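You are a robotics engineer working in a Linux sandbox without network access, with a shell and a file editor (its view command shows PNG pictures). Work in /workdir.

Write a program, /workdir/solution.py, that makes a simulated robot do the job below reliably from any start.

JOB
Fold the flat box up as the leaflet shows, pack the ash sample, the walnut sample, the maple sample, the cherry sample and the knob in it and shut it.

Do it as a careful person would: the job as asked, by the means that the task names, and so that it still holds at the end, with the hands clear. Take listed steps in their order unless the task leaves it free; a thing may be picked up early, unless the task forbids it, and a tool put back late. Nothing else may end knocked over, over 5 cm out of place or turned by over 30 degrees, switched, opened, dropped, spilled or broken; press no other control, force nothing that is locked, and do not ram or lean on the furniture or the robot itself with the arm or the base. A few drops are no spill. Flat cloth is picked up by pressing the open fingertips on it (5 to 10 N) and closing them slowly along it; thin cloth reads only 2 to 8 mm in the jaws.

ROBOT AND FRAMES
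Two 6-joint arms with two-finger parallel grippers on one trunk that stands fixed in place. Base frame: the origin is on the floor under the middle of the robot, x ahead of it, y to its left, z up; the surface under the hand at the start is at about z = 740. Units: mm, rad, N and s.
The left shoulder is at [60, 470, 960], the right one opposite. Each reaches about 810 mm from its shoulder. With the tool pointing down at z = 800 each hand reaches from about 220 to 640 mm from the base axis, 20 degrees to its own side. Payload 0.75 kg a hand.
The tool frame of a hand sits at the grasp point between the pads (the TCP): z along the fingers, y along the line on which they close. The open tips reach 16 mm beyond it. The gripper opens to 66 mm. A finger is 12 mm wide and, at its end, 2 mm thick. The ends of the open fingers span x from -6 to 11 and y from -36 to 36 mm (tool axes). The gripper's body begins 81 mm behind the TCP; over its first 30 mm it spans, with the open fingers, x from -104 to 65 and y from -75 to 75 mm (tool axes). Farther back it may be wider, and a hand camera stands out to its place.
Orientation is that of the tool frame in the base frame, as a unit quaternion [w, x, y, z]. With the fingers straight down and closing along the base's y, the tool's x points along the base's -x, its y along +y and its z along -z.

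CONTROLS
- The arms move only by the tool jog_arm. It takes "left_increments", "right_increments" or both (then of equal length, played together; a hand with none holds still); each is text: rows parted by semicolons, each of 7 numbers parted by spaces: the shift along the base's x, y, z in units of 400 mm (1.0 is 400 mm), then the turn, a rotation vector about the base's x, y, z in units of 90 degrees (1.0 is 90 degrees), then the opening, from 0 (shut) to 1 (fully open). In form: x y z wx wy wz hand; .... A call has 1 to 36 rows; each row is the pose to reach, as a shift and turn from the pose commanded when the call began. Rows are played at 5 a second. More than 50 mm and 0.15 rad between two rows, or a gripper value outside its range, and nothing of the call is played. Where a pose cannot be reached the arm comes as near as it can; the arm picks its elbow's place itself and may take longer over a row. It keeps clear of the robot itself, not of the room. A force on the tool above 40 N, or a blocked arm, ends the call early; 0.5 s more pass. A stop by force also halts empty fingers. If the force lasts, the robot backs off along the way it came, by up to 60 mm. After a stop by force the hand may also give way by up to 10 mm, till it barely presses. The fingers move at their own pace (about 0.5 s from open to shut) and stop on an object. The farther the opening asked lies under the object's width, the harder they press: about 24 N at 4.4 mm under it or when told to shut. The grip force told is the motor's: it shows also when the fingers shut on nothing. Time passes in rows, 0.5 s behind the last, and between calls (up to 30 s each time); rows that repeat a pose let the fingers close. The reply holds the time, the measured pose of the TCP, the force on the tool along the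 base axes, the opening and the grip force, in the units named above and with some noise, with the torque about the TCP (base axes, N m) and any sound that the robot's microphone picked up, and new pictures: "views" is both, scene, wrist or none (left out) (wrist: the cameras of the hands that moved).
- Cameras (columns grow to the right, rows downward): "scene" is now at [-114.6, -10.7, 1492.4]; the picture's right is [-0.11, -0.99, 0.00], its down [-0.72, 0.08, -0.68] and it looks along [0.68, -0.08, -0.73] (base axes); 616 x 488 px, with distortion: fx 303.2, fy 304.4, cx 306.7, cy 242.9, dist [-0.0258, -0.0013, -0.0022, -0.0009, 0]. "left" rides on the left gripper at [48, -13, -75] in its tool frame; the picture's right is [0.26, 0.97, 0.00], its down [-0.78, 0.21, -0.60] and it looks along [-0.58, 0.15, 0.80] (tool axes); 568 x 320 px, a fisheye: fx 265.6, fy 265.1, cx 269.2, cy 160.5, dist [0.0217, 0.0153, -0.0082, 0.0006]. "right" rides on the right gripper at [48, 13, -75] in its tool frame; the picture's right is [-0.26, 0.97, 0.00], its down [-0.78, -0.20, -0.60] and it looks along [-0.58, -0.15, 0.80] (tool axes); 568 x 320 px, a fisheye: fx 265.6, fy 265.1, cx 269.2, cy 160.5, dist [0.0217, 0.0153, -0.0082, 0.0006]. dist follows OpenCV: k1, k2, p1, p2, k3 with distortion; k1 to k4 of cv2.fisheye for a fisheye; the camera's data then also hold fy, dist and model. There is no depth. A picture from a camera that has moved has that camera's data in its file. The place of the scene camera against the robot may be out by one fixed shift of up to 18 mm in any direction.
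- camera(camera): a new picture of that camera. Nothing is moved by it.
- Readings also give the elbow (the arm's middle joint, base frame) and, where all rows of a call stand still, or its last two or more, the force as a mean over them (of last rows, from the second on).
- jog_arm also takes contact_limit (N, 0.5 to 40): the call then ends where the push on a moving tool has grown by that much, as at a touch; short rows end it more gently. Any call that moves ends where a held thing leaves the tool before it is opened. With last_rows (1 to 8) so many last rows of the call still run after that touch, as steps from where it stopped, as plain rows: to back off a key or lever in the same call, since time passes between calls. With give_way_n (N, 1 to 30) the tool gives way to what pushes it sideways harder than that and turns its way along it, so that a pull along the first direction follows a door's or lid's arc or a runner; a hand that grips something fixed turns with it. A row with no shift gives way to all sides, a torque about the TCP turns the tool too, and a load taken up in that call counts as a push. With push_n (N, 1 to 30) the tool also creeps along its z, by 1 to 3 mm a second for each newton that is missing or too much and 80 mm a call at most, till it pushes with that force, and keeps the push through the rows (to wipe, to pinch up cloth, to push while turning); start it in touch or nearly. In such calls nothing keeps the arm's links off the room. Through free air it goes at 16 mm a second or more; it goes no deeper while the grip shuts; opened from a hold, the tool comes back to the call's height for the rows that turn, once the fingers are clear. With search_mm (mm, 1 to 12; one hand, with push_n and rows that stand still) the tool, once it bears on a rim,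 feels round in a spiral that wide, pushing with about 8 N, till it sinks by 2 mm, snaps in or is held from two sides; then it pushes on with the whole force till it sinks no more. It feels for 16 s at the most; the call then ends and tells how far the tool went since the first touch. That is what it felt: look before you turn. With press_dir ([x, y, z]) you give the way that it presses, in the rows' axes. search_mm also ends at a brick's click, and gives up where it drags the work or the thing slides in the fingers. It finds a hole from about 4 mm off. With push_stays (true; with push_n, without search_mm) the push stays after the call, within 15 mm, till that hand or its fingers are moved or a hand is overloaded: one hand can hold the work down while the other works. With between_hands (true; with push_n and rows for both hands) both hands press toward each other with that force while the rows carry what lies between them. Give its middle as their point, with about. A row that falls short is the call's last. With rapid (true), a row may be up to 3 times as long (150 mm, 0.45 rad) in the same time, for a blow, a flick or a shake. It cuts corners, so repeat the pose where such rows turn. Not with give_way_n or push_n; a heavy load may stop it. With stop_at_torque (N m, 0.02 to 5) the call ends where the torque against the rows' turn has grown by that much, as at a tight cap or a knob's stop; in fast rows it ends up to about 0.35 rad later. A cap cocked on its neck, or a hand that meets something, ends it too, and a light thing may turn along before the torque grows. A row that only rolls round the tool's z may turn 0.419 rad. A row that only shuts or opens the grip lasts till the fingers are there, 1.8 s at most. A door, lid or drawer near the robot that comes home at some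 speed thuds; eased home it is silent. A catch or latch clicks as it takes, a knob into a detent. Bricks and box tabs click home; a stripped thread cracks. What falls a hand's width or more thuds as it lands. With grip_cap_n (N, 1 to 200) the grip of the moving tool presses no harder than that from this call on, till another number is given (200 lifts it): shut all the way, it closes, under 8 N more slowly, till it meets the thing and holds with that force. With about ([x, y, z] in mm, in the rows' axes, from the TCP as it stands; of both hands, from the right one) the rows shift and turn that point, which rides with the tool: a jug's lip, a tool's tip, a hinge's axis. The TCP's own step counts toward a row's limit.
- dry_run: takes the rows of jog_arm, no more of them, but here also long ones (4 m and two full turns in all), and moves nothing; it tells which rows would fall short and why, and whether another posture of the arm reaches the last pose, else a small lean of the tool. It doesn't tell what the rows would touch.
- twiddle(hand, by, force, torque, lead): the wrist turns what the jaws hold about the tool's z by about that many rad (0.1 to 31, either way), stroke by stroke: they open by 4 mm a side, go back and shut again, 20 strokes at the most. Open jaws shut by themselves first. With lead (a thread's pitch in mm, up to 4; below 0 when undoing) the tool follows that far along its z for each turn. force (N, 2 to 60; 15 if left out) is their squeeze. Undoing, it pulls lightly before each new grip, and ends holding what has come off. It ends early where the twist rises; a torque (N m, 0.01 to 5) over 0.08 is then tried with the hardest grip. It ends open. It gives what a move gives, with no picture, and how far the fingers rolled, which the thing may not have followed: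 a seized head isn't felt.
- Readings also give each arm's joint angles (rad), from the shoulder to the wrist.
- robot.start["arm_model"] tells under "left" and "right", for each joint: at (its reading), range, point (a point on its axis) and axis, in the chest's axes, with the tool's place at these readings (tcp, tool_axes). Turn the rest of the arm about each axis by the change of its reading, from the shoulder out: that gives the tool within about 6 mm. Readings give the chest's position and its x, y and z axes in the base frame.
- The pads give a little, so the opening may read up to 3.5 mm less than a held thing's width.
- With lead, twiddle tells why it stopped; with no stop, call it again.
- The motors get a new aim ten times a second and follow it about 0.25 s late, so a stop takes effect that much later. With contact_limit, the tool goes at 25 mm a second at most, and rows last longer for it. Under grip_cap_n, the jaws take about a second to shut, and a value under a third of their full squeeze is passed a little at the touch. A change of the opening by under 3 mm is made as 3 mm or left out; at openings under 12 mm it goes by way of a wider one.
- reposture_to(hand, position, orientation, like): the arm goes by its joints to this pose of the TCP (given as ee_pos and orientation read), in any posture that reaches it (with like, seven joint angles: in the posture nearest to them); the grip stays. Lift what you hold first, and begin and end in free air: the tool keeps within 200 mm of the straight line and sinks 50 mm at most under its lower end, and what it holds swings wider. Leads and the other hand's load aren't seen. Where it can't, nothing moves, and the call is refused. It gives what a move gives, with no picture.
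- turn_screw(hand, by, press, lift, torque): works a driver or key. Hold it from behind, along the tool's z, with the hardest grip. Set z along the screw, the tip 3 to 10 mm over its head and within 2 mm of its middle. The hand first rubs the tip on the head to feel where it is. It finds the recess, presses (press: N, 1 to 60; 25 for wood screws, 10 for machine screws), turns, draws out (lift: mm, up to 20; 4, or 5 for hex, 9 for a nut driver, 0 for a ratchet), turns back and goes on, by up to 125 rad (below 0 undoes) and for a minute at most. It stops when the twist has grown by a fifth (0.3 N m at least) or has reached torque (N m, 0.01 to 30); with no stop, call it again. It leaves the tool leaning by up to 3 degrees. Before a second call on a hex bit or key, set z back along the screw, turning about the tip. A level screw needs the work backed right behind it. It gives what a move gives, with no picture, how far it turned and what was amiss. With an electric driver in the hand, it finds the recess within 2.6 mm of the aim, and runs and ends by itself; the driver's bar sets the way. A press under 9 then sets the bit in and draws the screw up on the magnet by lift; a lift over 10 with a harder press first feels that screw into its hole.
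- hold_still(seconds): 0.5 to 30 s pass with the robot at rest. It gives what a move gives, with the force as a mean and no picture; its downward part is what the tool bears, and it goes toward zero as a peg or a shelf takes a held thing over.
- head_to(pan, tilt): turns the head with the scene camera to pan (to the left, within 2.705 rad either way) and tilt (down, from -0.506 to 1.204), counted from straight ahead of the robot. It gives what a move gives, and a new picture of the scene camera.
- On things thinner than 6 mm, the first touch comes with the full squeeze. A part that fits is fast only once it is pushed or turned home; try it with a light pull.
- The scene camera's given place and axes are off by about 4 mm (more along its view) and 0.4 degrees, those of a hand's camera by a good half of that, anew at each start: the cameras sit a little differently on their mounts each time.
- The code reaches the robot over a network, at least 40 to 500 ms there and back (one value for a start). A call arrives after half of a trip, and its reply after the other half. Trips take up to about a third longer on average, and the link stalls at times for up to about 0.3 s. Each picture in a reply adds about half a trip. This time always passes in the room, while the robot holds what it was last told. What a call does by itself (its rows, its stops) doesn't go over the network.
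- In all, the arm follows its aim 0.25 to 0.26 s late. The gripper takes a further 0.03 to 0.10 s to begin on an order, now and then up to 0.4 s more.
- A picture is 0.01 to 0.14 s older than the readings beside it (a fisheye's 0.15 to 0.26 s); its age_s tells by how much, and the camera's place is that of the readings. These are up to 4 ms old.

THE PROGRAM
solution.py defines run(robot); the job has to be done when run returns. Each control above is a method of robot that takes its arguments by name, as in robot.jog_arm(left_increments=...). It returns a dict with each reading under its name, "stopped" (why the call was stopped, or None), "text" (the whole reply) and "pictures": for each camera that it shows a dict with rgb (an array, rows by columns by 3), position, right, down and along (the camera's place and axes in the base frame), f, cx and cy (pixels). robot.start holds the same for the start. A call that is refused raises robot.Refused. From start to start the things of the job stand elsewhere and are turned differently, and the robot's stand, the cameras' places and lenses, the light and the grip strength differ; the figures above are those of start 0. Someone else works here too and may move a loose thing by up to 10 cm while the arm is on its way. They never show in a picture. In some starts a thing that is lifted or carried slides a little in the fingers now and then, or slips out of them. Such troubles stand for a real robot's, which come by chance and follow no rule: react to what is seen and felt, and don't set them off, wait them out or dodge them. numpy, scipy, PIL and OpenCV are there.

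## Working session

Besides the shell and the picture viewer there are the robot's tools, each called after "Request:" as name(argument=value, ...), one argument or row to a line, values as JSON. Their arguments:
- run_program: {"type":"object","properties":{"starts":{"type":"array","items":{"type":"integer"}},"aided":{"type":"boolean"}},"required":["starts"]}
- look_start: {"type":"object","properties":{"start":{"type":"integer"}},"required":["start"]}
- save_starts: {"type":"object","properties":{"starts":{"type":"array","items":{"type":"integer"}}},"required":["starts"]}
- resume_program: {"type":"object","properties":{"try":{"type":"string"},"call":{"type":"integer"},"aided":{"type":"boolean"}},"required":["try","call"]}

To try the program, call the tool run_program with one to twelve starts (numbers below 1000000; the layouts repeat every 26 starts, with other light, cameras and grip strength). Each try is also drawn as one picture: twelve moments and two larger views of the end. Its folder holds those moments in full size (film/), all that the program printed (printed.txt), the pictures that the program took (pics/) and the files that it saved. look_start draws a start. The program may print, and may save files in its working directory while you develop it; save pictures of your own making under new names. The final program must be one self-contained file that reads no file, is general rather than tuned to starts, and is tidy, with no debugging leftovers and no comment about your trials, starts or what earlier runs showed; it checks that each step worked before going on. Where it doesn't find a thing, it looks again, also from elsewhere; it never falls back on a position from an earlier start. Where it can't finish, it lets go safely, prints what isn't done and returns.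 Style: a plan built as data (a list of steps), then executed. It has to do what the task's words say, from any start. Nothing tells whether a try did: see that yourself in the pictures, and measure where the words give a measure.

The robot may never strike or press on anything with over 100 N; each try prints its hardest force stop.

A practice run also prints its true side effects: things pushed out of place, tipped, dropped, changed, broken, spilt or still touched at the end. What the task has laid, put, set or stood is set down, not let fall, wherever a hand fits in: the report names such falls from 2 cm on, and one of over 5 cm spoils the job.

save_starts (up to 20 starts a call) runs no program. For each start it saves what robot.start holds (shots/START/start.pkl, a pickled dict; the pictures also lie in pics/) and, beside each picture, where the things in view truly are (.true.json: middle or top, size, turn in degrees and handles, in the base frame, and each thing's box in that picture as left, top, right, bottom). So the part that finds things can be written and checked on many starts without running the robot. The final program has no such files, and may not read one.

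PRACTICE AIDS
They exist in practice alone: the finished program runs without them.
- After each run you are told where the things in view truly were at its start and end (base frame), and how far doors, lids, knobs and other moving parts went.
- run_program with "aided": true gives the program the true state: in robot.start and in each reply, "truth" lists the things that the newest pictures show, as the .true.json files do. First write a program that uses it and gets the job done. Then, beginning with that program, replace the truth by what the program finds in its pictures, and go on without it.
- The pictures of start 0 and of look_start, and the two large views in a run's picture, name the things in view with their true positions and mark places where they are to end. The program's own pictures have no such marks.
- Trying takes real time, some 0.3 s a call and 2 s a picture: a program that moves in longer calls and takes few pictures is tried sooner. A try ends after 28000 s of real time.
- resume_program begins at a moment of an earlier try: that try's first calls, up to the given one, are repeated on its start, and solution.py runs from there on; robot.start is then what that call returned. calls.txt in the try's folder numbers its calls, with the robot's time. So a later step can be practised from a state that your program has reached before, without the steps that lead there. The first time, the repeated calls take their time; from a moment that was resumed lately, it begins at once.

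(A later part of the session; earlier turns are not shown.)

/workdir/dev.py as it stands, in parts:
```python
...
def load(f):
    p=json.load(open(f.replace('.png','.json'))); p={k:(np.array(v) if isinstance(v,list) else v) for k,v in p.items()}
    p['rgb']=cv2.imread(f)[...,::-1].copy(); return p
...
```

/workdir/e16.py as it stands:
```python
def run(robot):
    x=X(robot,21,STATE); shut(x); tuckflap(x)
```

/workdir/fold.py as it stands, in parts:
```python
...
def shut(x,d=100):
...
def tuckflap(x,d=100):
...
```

```bash
cd /workdir
ls runs/043_start21/pics | tail -3; cat outl.py fine.py errm2.py mkcal.py e3.py cals.py
```

```text
536_scene.png
540_scene.json
540_scene.png
from dev import *
from rc import boxframe
from scipy.optimize import least_squares
from scipy import ndimage as ndi
HALF=np.array([(0,199),(26,199),(28,202),(58,202),(60,199),(88,199),(88,146),(95,146),(126,146),(140,132),(140,90),(142.5,88),(142.5,-88),(140,-90),(140,-132),(126,-146),(92,-146),(100,-152),(118,-172),(127,-200),(127,-295),(87,-314),(83,-316),(78,-359),(0,-359)],float)
def full(H): return np.vstack([H,(H*[-1,1])[::-1][1:-1]])
def sdf(poly,res=.5):
    m=np.zeros((int(760/res),int(500/res)),np.uint8)
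    cv2.fillPoly(m,[np.round(((poly+[250,460])/res)*16).astype(np.int32)],1,shift=4)
    return (ndi.distance_transform_edt(1-m)-ndi.distance_transform_edt(m))*res
def chroma(rgb):
    f=cv2.GaussianBlur(rgb.astype(np.float32),(0,0),.8)
    return (f[...,0]-f[...,2])/(f[...,0]+f[...,2]+1),f.mean(2)
def boundary(pic):
    c,v=chroma(pic['rgb']); bright=v>.42*np.percentile(v,85)
    th,_=cv2.threshold(np.clip((c[bright]+.2)*300,0,255).astype(np.uint8),0,255,cv2.THRESH_OTSU); th=th/300-.2
    card=(c>th)&bright; tab=(c<th)&(v>.55*np.percentile(v,85))
    card=ndi.binary_opening(card,iterations=2); tab=ndi.binary_opening(tab,iterations=2)
    e=ndi.binary_dilation(card,iterations=2)&ndi.binary_dilation(tab,iterations=2)
    y,x=np.nonzero(e); return np.c_[x,y].astype(float)
def moved(pic,x,about):
    R=Rot.from_rotvec(x[:3]).as_matrix(); p=dict(pic)
    for k in('right','down','along'): p[k]=R@pic[k]
    p['position']=about+R@(pic['position']-about)+x[3:]; return p
def coarse(pic,tcp,o,B,D):
    px=boundary(pic); px=px[np.random.default_rng(0).permutation(len(px))[:500]]
    r=rays(pic,px); r=r[r[:,2]<-.3]
    def f(x,sc):
        R=Rot.from_rotvec(x[:3]).as_matrix(); c=tcp+R@(pic['position']-tcp)+x[3:]; d=r@R.T
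        P=(c+d*((742-c[2])/d[:,2:])-o)@B
        e=ndi.map_coordinates(D,[(P[:,1]+460)*2,(P[:,0]+250)*2],order=1,mode='nearest')
        return np.r_[np.sign(e)*np.sqrt(np.log1p((e/sc)**2)),x[:3]/.03,x[3:]/4]
    x=np.zeros(6)
    for sc in (15,7,3,1.5): x=least_squares(f,x,args=(sc,),x_scale=[.01]*3+[2]*3).x
    return x
def mosaic(items,res=.4,ra=(-215,375),rb=(-155,155)):
    st=[]
    for pic,o,B in items:
        im=rect(pic,o+[0,0,3],-B[:,1],-B[:,0],ra,rb,res).astype(np.float32)
        v=im.mean(2); g=np.percentile(pic['rgb'].mean(2),85); im=im/g*190
        A,Bb=np.meshgrid(np.arange(ra[0],ra[1],res),np.arange(rb[0],rb[1],res)); c=(pic['position']-o)@B
        w=(np.hypot(np.hypot(A+c[1],Bb+c[0]),c[2])/200)**-3*c[2]; w=(w/200)**3*ndi.binary_erosion(v>.4*g,iterations=6)
        st.append((im*w[...,None],w))
    return np.clip(sum(a for a,w in st)/(sum(w for a,w in st)[...,None]+1e-9),0,255).astype(np.uint8)
if __name__=='__main__':
    D=sdf(full(HALF)); items=[]; out={}
    for s in (0,21,3):
        st,data=pickle.load(open(f'runs/005_start{s}/cal.pkl','rb')); o,B=boxframe(st); out[s]=[]
        for h,r0,r,cmd,q in data:
            pic=r['pictures'][h]; tcp=np.array(r0[h+'_ee_pos']); x=coarse(pic,tcp,o,B,D); out[s].append(x)
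            if h=='right': items.append((moved(pic,x,tcp),o,B))
        for h in SIDE:
            X=np.array([x for x,d in zip(out[s],data) if d[0]==h])*([57.3]*3+[1]*3); print(s,h,np.median(X,0),X.std(0))
    pickle.dump(out,open('/tmp/coarse.pkl','wb'))
    im=mosaic(items); cv2.polylines(im,[np.round((np.c_[-full(HALF)[:,1]+215,-full(HALF)[:,0]+155])/.4).astype(np.int32)],True,(0,0,255),1)
    cv2.imwrite('/tmp/a.png',im[...,::-1])
from outl import *
import outl
H=np.array([(0,199),(33,199),(33,202),(67,202),(67,199),(88.5,199),(88.5,146),(95.5,147),(131,147),(139.5,128),(139.5,88.5),(142.5,88.5),(142.5,-88.5),(139.5,-88.5),(139.5,-128),(131,-147),(95.5,-147),(91,-150),(104,-158),(118,-174),(127,-200),(127,-295),(88,-314),(81,-317),(73,-358),(0,-358)],float)
def samples(poly,step=4):
    out=[]
    for i in range(len(poly)):
        a,b=poly[i],poly[(i+1)%len(poly)]; L=np.linalg.norm(b-a)
        if L<9: continue
        for t in np.arange(3,L-2.9,step)/L: out.append((i,t))
    return np.array([o[0] for o in out]),np.array([o[1] for o in out])
def pts(poly,I,T):
    a,b=poly[I],poly[(I+1)%len(poly)]; d=(b-a)/np.linalg.norm(b-a,axis=1)[:,None]
    return a+(b-a)*T[:,None],np.c_[-d[:,1],d[:,0]]
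def measure(pic,o,B,poly,I,T,L):
    P,N=pts(poly,I,T); c=(pic['position']-o)@B
    z=np.where(((c[:2]-P)*N).sum(1)>0,0.,3.)
    W=o+np.c_[P,z]@B.T; uv=project(pic,W); tg=project(pic,W+np.c_[N[:,1],-N[:,0],0*z]@B.T)-uv; nn=project(pic,W+np.c_[N,0*z]@B.T)-uv
    n=np.c_[tg[:,1],-tg[:,0]]; n/=np.linalg.norm(n,axis=1)[:,None]; n*=np.sign((n*nn).sum(1))[:,None]
    s=np.arange(-L-4,L+4.01,.5); X=uv[:,None]+n[:,None]*s[None,:,None]
    f=cv2.GaussianBlur(pic['rgb'].astype(np.float32),(0,0),.7)
    pr=cv2.remap(f,X[...,0].astype(np.float32),X[...,1].astype(np.float32),cv2.INTER_LINEAR)
    bl=pr[...,2]**1.5; g=bl[:,9:-7]-bl[:,7:-9]; k=g.argmax(1); k=np.clip(k,1,g.shape[1]-2); r=np.arange(len(k))
    d=(g[r,k-1]-g[r,k+1])/(2*(g[r,k-1]-2*g[r,k]+g[r,k+1])-1e-9); off=s[k+8]+.5*np.clip(d,-1,1)
    i_,o_=pr[r,k+1],pr[r,k+15]; ch=lambda a:(a[:,0]-a[:,2])/(a[:,0]+a[:,2]+1); top=np.percentile(f.mean(2),85)
    ok=(ch(i_)-ch(o_)>.08)&(o_.mean(1)>.5*top)&(i_[:,0]>.4*top)&(o_[:,2]>1.15*i_[:,2])&(np.abs(off)<L-.5)&(pr.min((1,2))>0)
    return ok,z,uv+n*off[:,None],n
def fit(pic,tcp,x,o,B,poly,I,T,Ls=(6,3,3)):
    for L in Ls:
        ok,z,m,n=measure(moved(pic,x,tcp),o,B,poly,I,T,L); W=(o+np.c_[pts(poly,I,T)[0],z]@B.T)[ok]
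        f=lambda x:np.r_[((project(moved(pic,x,tcp),W)-m[ok])*n[ok]).sum(1),x[:3]/.3,x[3:]/40]
        res=least_squares(f,x,loss='cauchy',f_scale=.6,x_scale=[.01]*3+[2]*3); x=res.x
    return x,(ok,z,m,n),res
if __name__=='__main__':
    X=pickle.load(open('/tmp/coarse.pkl','rb')); I,T=samples(full(H)); obs=[]
    for s in (0,21,3):
        st,data=pickle.load(open(f'runs/005_start{s}/cal.pkl','rb')); o,B=boxframe(st)
        for h in SIDE:
            med=np.median([x for x,d in zip(X[s],data) if d[0]==h],0)
            for (hh,r0,r,cmd,q),x in zip(data,X[s]):
                if hh==h: obs.append(dict(s=s,h=h,pic=r['pictures'][h],tcp=np.array(r0[h+'_ee_pos']),x=x if np.abs(x-med)[3:].max()<10 else med,o=o,B=B,r0=r0,cmd=cmd))
    H0=H.copy()
    for it in range(5):
        for a in obs:
            a['x'],a['m'],res=fit(a['pic'],a['tcp'],a['x'],a['o'],a['B'],full(H),I,T,(6,4,3) if it==0 else (3,)); a['rms']=np.median(np.abs(res.fun[:-6])); a['J']=res.jac; a['p']=moved(a['pic'],a['x'],a['tcp'])
        good=[a for a in obs if a['m'][0].sum()>80 and a['rms']<.4]
        def f(d):
            P=pts(full(H0+d.reshape(-1,2)),I,T)[0]
            return np.concatenate([((project(a['p'],(a['o']+np.c_[P,a['m'][1]]@a['B'].T)[a['m'][0]])-a['m'][2][a['m'][0]])*a['m'][3][a['m'][0]]).sum(1) for a in good]+[d*.5])
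        H=H0+least_squares(f,(H-H0).ravel(),loss='cauchy',f_scale=.6,max_nfev=5).x.reshape(-1,2)
        print(len(good),np.median([a['rms'] for a in obs]))
    print(H.round(1).tolist()); pickle.dump((H,obs),open('/tmp/fine.pkl','wb'))
    im=mosaic([(a['p'],a['o'],a['B']) for a in good if a['h']=='right' and a['s']==0]); cv2.polylines(im,[np.round((np.c_[-full(H)[:,1]+215,-full(H)[:,0]+155])/.4*16).astype(np.int32)],True,(0,0,255),1,shift=4)
    cv2.imwrite('/tmp/a.png',grid(im,(-215,375),(-155,155),.4,50)[...,::-1])
from errm import *
def F2(a,kind):
    h=a['h']; q=qof(a['r0'],h); J=jac(h,q); p,R=fk(h,q); F=[J*.04,np.block([[R*.004,np.zeros((3,3))],[np.zeros((3,3)),R*2.5]])]
    Z=np.array([0,0,1.]); F.append(np.array([np.r_[Z,np.cross(Z,p-a['o'])]*.005,[0,0,0,.3,0,0],[0,0,0,0,.3,0]]).T)
    if 't' in kind: F.append(np.vstack([np.zeros((3,3)),np.eye(3)*8]))
    if 'r' in kind: F.append(np.vstack([np.eye(3)*.03,np.zeros((3,3))]))
    if 'T' in kind: F.append(np.vstack([np.zeros((3,3)),R*8]))
    if 'g' in kind: F.append(J*grav(h,q)*[0,.003,.005,.02,.02,.02])
    if 'p' in kind: F.append(np.vstack([np.zeros((3,1)),(J[3:]@a['dq'])[:,None]]))
    return np.hstack(F)
out={}
for kind in ('','t','r','tr','T','tT','g','tg','tTg'):
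    line=kind
    for s in (0,21,3):
        for h in SIDE:
            A=[a for a in obs if a['s']==s and a['h']==h]; Ws=[]
            for a in A:
                C=np.linalg.inv(a['J'].T@a['J'])*.5**2+np.diag([.002]*3+[.4]*3)**2; Ws.append(np.linalg.cholesky(np.linalg.inv(C)).T)
            F=[F2(a,kind) for a in A]; n=F[0].shape[1]
            M=np.vstack([w@f for w,f in zip(Ws,F)]+[np.eye(n)]); y=np.concatenate([w@a['x'] for w,a in zip(Ws,A)]+[np.zeros(n)])
            c=np.linalg.lstsq(M,y,rcond=None)[0]; E=np.array([a['x']-f@c for a,f in zip(A,F)])
            line+=' | %.2f %.1f %4.0f'%(np.median(np.linalg.norm(E[:,:3],axis=1))*57.3,np.median(np.linalg.norm(E[:,3:],axis=1)),((M@c-y)**2).sum())
            if kind in('t','tT'): print('   ',s,h,c[:6]*2.29,c[6:9]*.23,c[9:12]*2.5,c[12]*.29,c[15:]*8)
            if kind=='tT': out[s,h]=(c[:6]*.04,c[15:18]*8,c[9:12]*2.5+c[18:21]*8,c[6:9]*.004,c[12]*.005)
    print(line)
pickle.dump(out,open('calib.pkl','wb'))
from errm import *
import sys
def F2(a):
    h=a['h']; q=qof(a['r0'],h); J=jac(h,q); p,R=fk(h,q)
    return np.hstack([J*.04,np.diag([.015]*3+[8]*3),np.block([[R*.004,np.zeros((3,3))],[np.zeros((3,3)),R*2.5]])])
out={}
for s in (0,21,3):
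    out[s]={}
    for h in SIDE:
        A=[a for a in obs if a['s']==s and a['h']==h]; Ws=[np.linalg.cholesky(np.linalg.inv(np.linalg.inv(a['J'].T@a['J'])*.25+np.diag([.002]*3+[.4]*3)**2)).T for a in A]
        M=np.vstack([w@F2(a) for w,a in zip(Ws,A)]+[np.eye(18)]); y=np.concatenate([w@a['x'] for w,a in zip(Ws,A)]+[np.zeros(18)])
        c=np.linalg.lstsq(M,y,rcond=None)[0]; out[s][h]=[(c[:6]*.04).round(5).tolist(),(c[9:12]*8).round(2).tolist(),(c[6:9]*.015).round(5).tolist()]
open('cals.py','w').write('CALS='+repr(out)+'\n'); print(out)
def run(robot):
    b=Bot(robot); rng=np.random.default_rng(int(abs(robot.start['left_ee_pos'][0])*10))
    box=[t for t in robot.start['truth'] if t['name']=='flat box'][0]; c=np.array(box['centre'])
    data=[]
    def ok(h,q):
        p,R=fk(h,q); P=p+BODY@R.T
        return P[:,2].min()>790 and P[:,0].max()<620 and P[:,0].min()>240 and (q>LO+.1).all() and (q<HI-.1).all()
    park={'left':ik('left',np.array([330,330,1050.]),tool(0,0)),'right':ik('right',np.array([330,-520,1050.]),tool(0,0))}
    for h,o in (('right','left'),('left','right')):
        jmove(b,**{o:park[o]})
        for k in range(28 if h=='right' else 22):
            for tries in range(100000):
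                p=np.array([rng.uniform(300,600),rng.uniform(-550,0) if h=='right' else rng.uniform(-180,150),rng.uniform(810,1000)])
                az=np.degrees(np.arctan2(p[1]-470*SIDE[h],p[0]-60))+rng.uniform(-70,70)
                R=tool(az,rng.uniform(-15,50),rng.uniform(-170,170)); q=ik(h,p,R)
                if q is None or q[4]<.3 or q[2]<.5 or abs(q[3])>1.6: continue
                cp=p+R@CAM[h][0]; d=R@unit([-.35,0,.9]); hit=cp+d*(741-cp[2])/d[2]
                if d[2]>-.6 or abs(hit[0]-c[0])>90 or not -260<hit[1]-c[1]<140: continue
                q0=qof(b.last,h)
                if np.abs(q-q0).max()>2.2 and tries<20000: continue
                if all(ok(h,q0+(q-q0)*t) for t in np.linspace(.1,1,10)): break
            else: continue
            jmove(b,hold=3,**{h:q})
            r=robot.camera(camera=h)
            data.append((h,b.last,r,[x.copy() for x in b.cmd[h][:2]],q))
        jmove(b,**{h:park[h]})
    pickle.dump((robot.start,data),open('cal.pkl','wb'))
CALS={0: {'left': [[0.02687, 0.00083, 0.00571, -0.07126, 0.00093, 0.00228], [5.23, -2.29, 0.84], [0.00237, -9e-05, -0.00232]], 'right': [[0.00806, -0.00695, 0.0115, -0.03507, -0.00194, 0.04738], [1.39, 1.51, -1.65], [0.00309, -0.0023, -0.00416]]}, 21: {'left': [[-0.00139, -0.00071, 0.00178, -0.01687, -0.00266, -0.03946], [-4.6, -4.28, 0.42], [0.00148, 0.0025, 0.00022]], 'right': [[-0.00812, -0.00763, -0.00115, 0.04726, -0.02201, 0.04306], [-3.9, -6.51, -3.12], [0.00909, 0.00739, -0.00569]]}, 3: {'left': [[0.00026, 0.00256, 0.00331, -0.00162, 0.00535, -0.04143], [1.67, -1.08, 1.64], [0.00148, -0.00459, 0.00235]], 'right': [[-0.00496, -0.00452, 0.0035, 0.0242, -0.03943, -0.03208], [-7.0, -3.38, -0.5], [0.00275, -0.00396, 0.00195]]}}
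```

View /workdir/runs/043_start21/film.png

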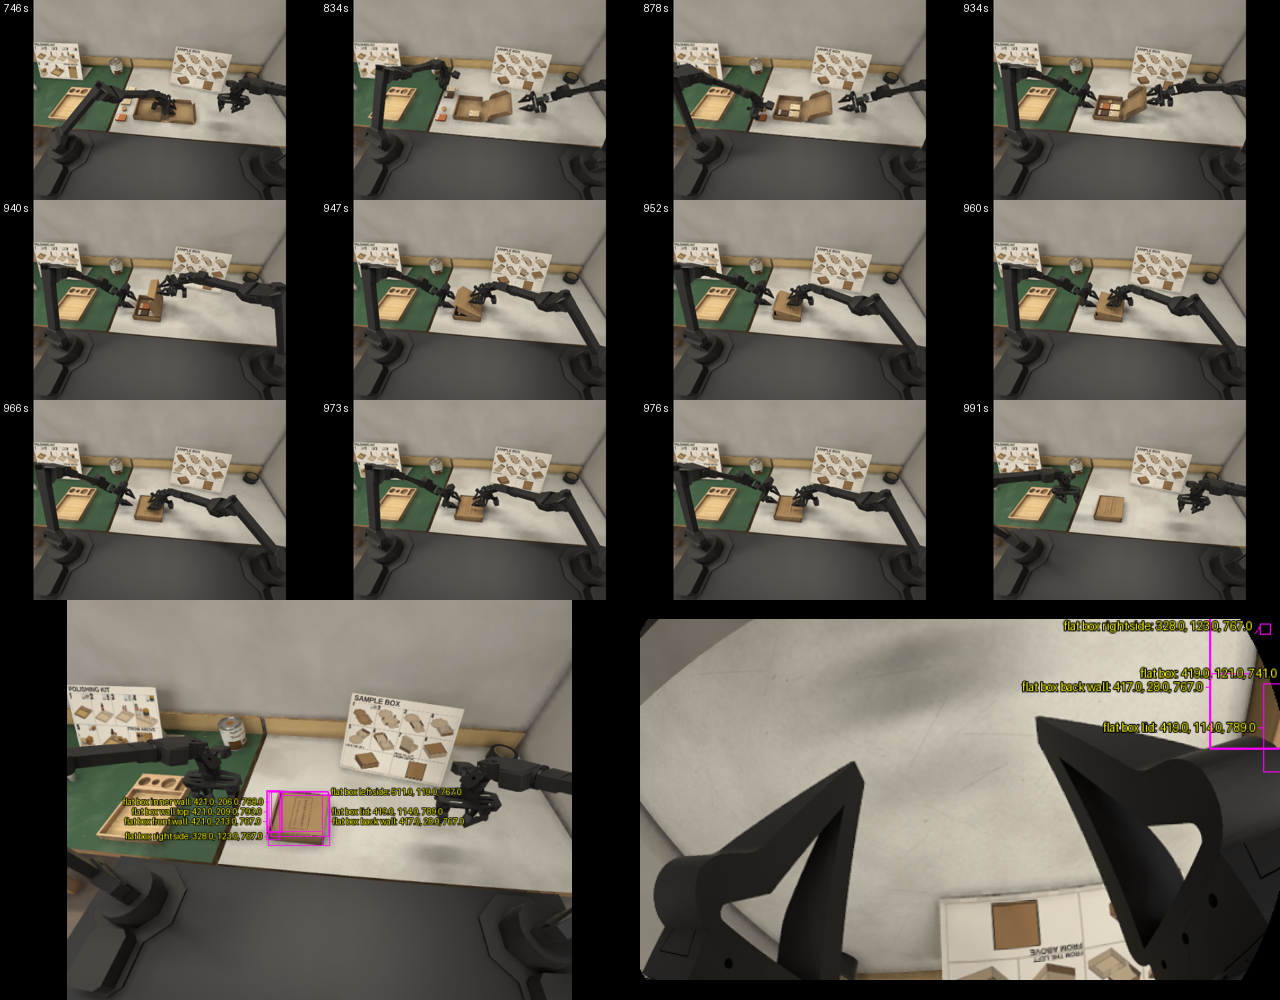

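```bash
cd /workdir && nproc && free -g | head -2 && python3 - <<'EOF'
import pickle,cv2,numpy as np
ims=[]
for s in (1,2,4,5,7,9,12,15,18,20,23,25):
    st=pickle.load(open(f'shots/{s}/start.pkl','rb')); im=st['pictures']['scene']['rgb'][150:370,170:520]
    im=cv2.resize(im,None,fx=1.2,fy=1.2,interpolation=cv2.INTER_CUBIC); cv2.putText(im,str(s),(5,18),0,.6,(255,0,0),2); ims.append(im)
cv2.imwrite('pics/m.png',np.vstack([np.hstack(ims[i:i+3]) for i in range(0,12,3)])[...,::-1])
print(st['pictures']['scene'].keys())
EOF
```

```text
2
               total        used        free      shared  buff/cache   available
Mem:               3           0           3           0           0           3
dict_keys(['position', 'right', 'down', 'along', 'f', 'cx', 'cy', 'fy', 'dist', 'model', 'age_s', 'rgb'])
```

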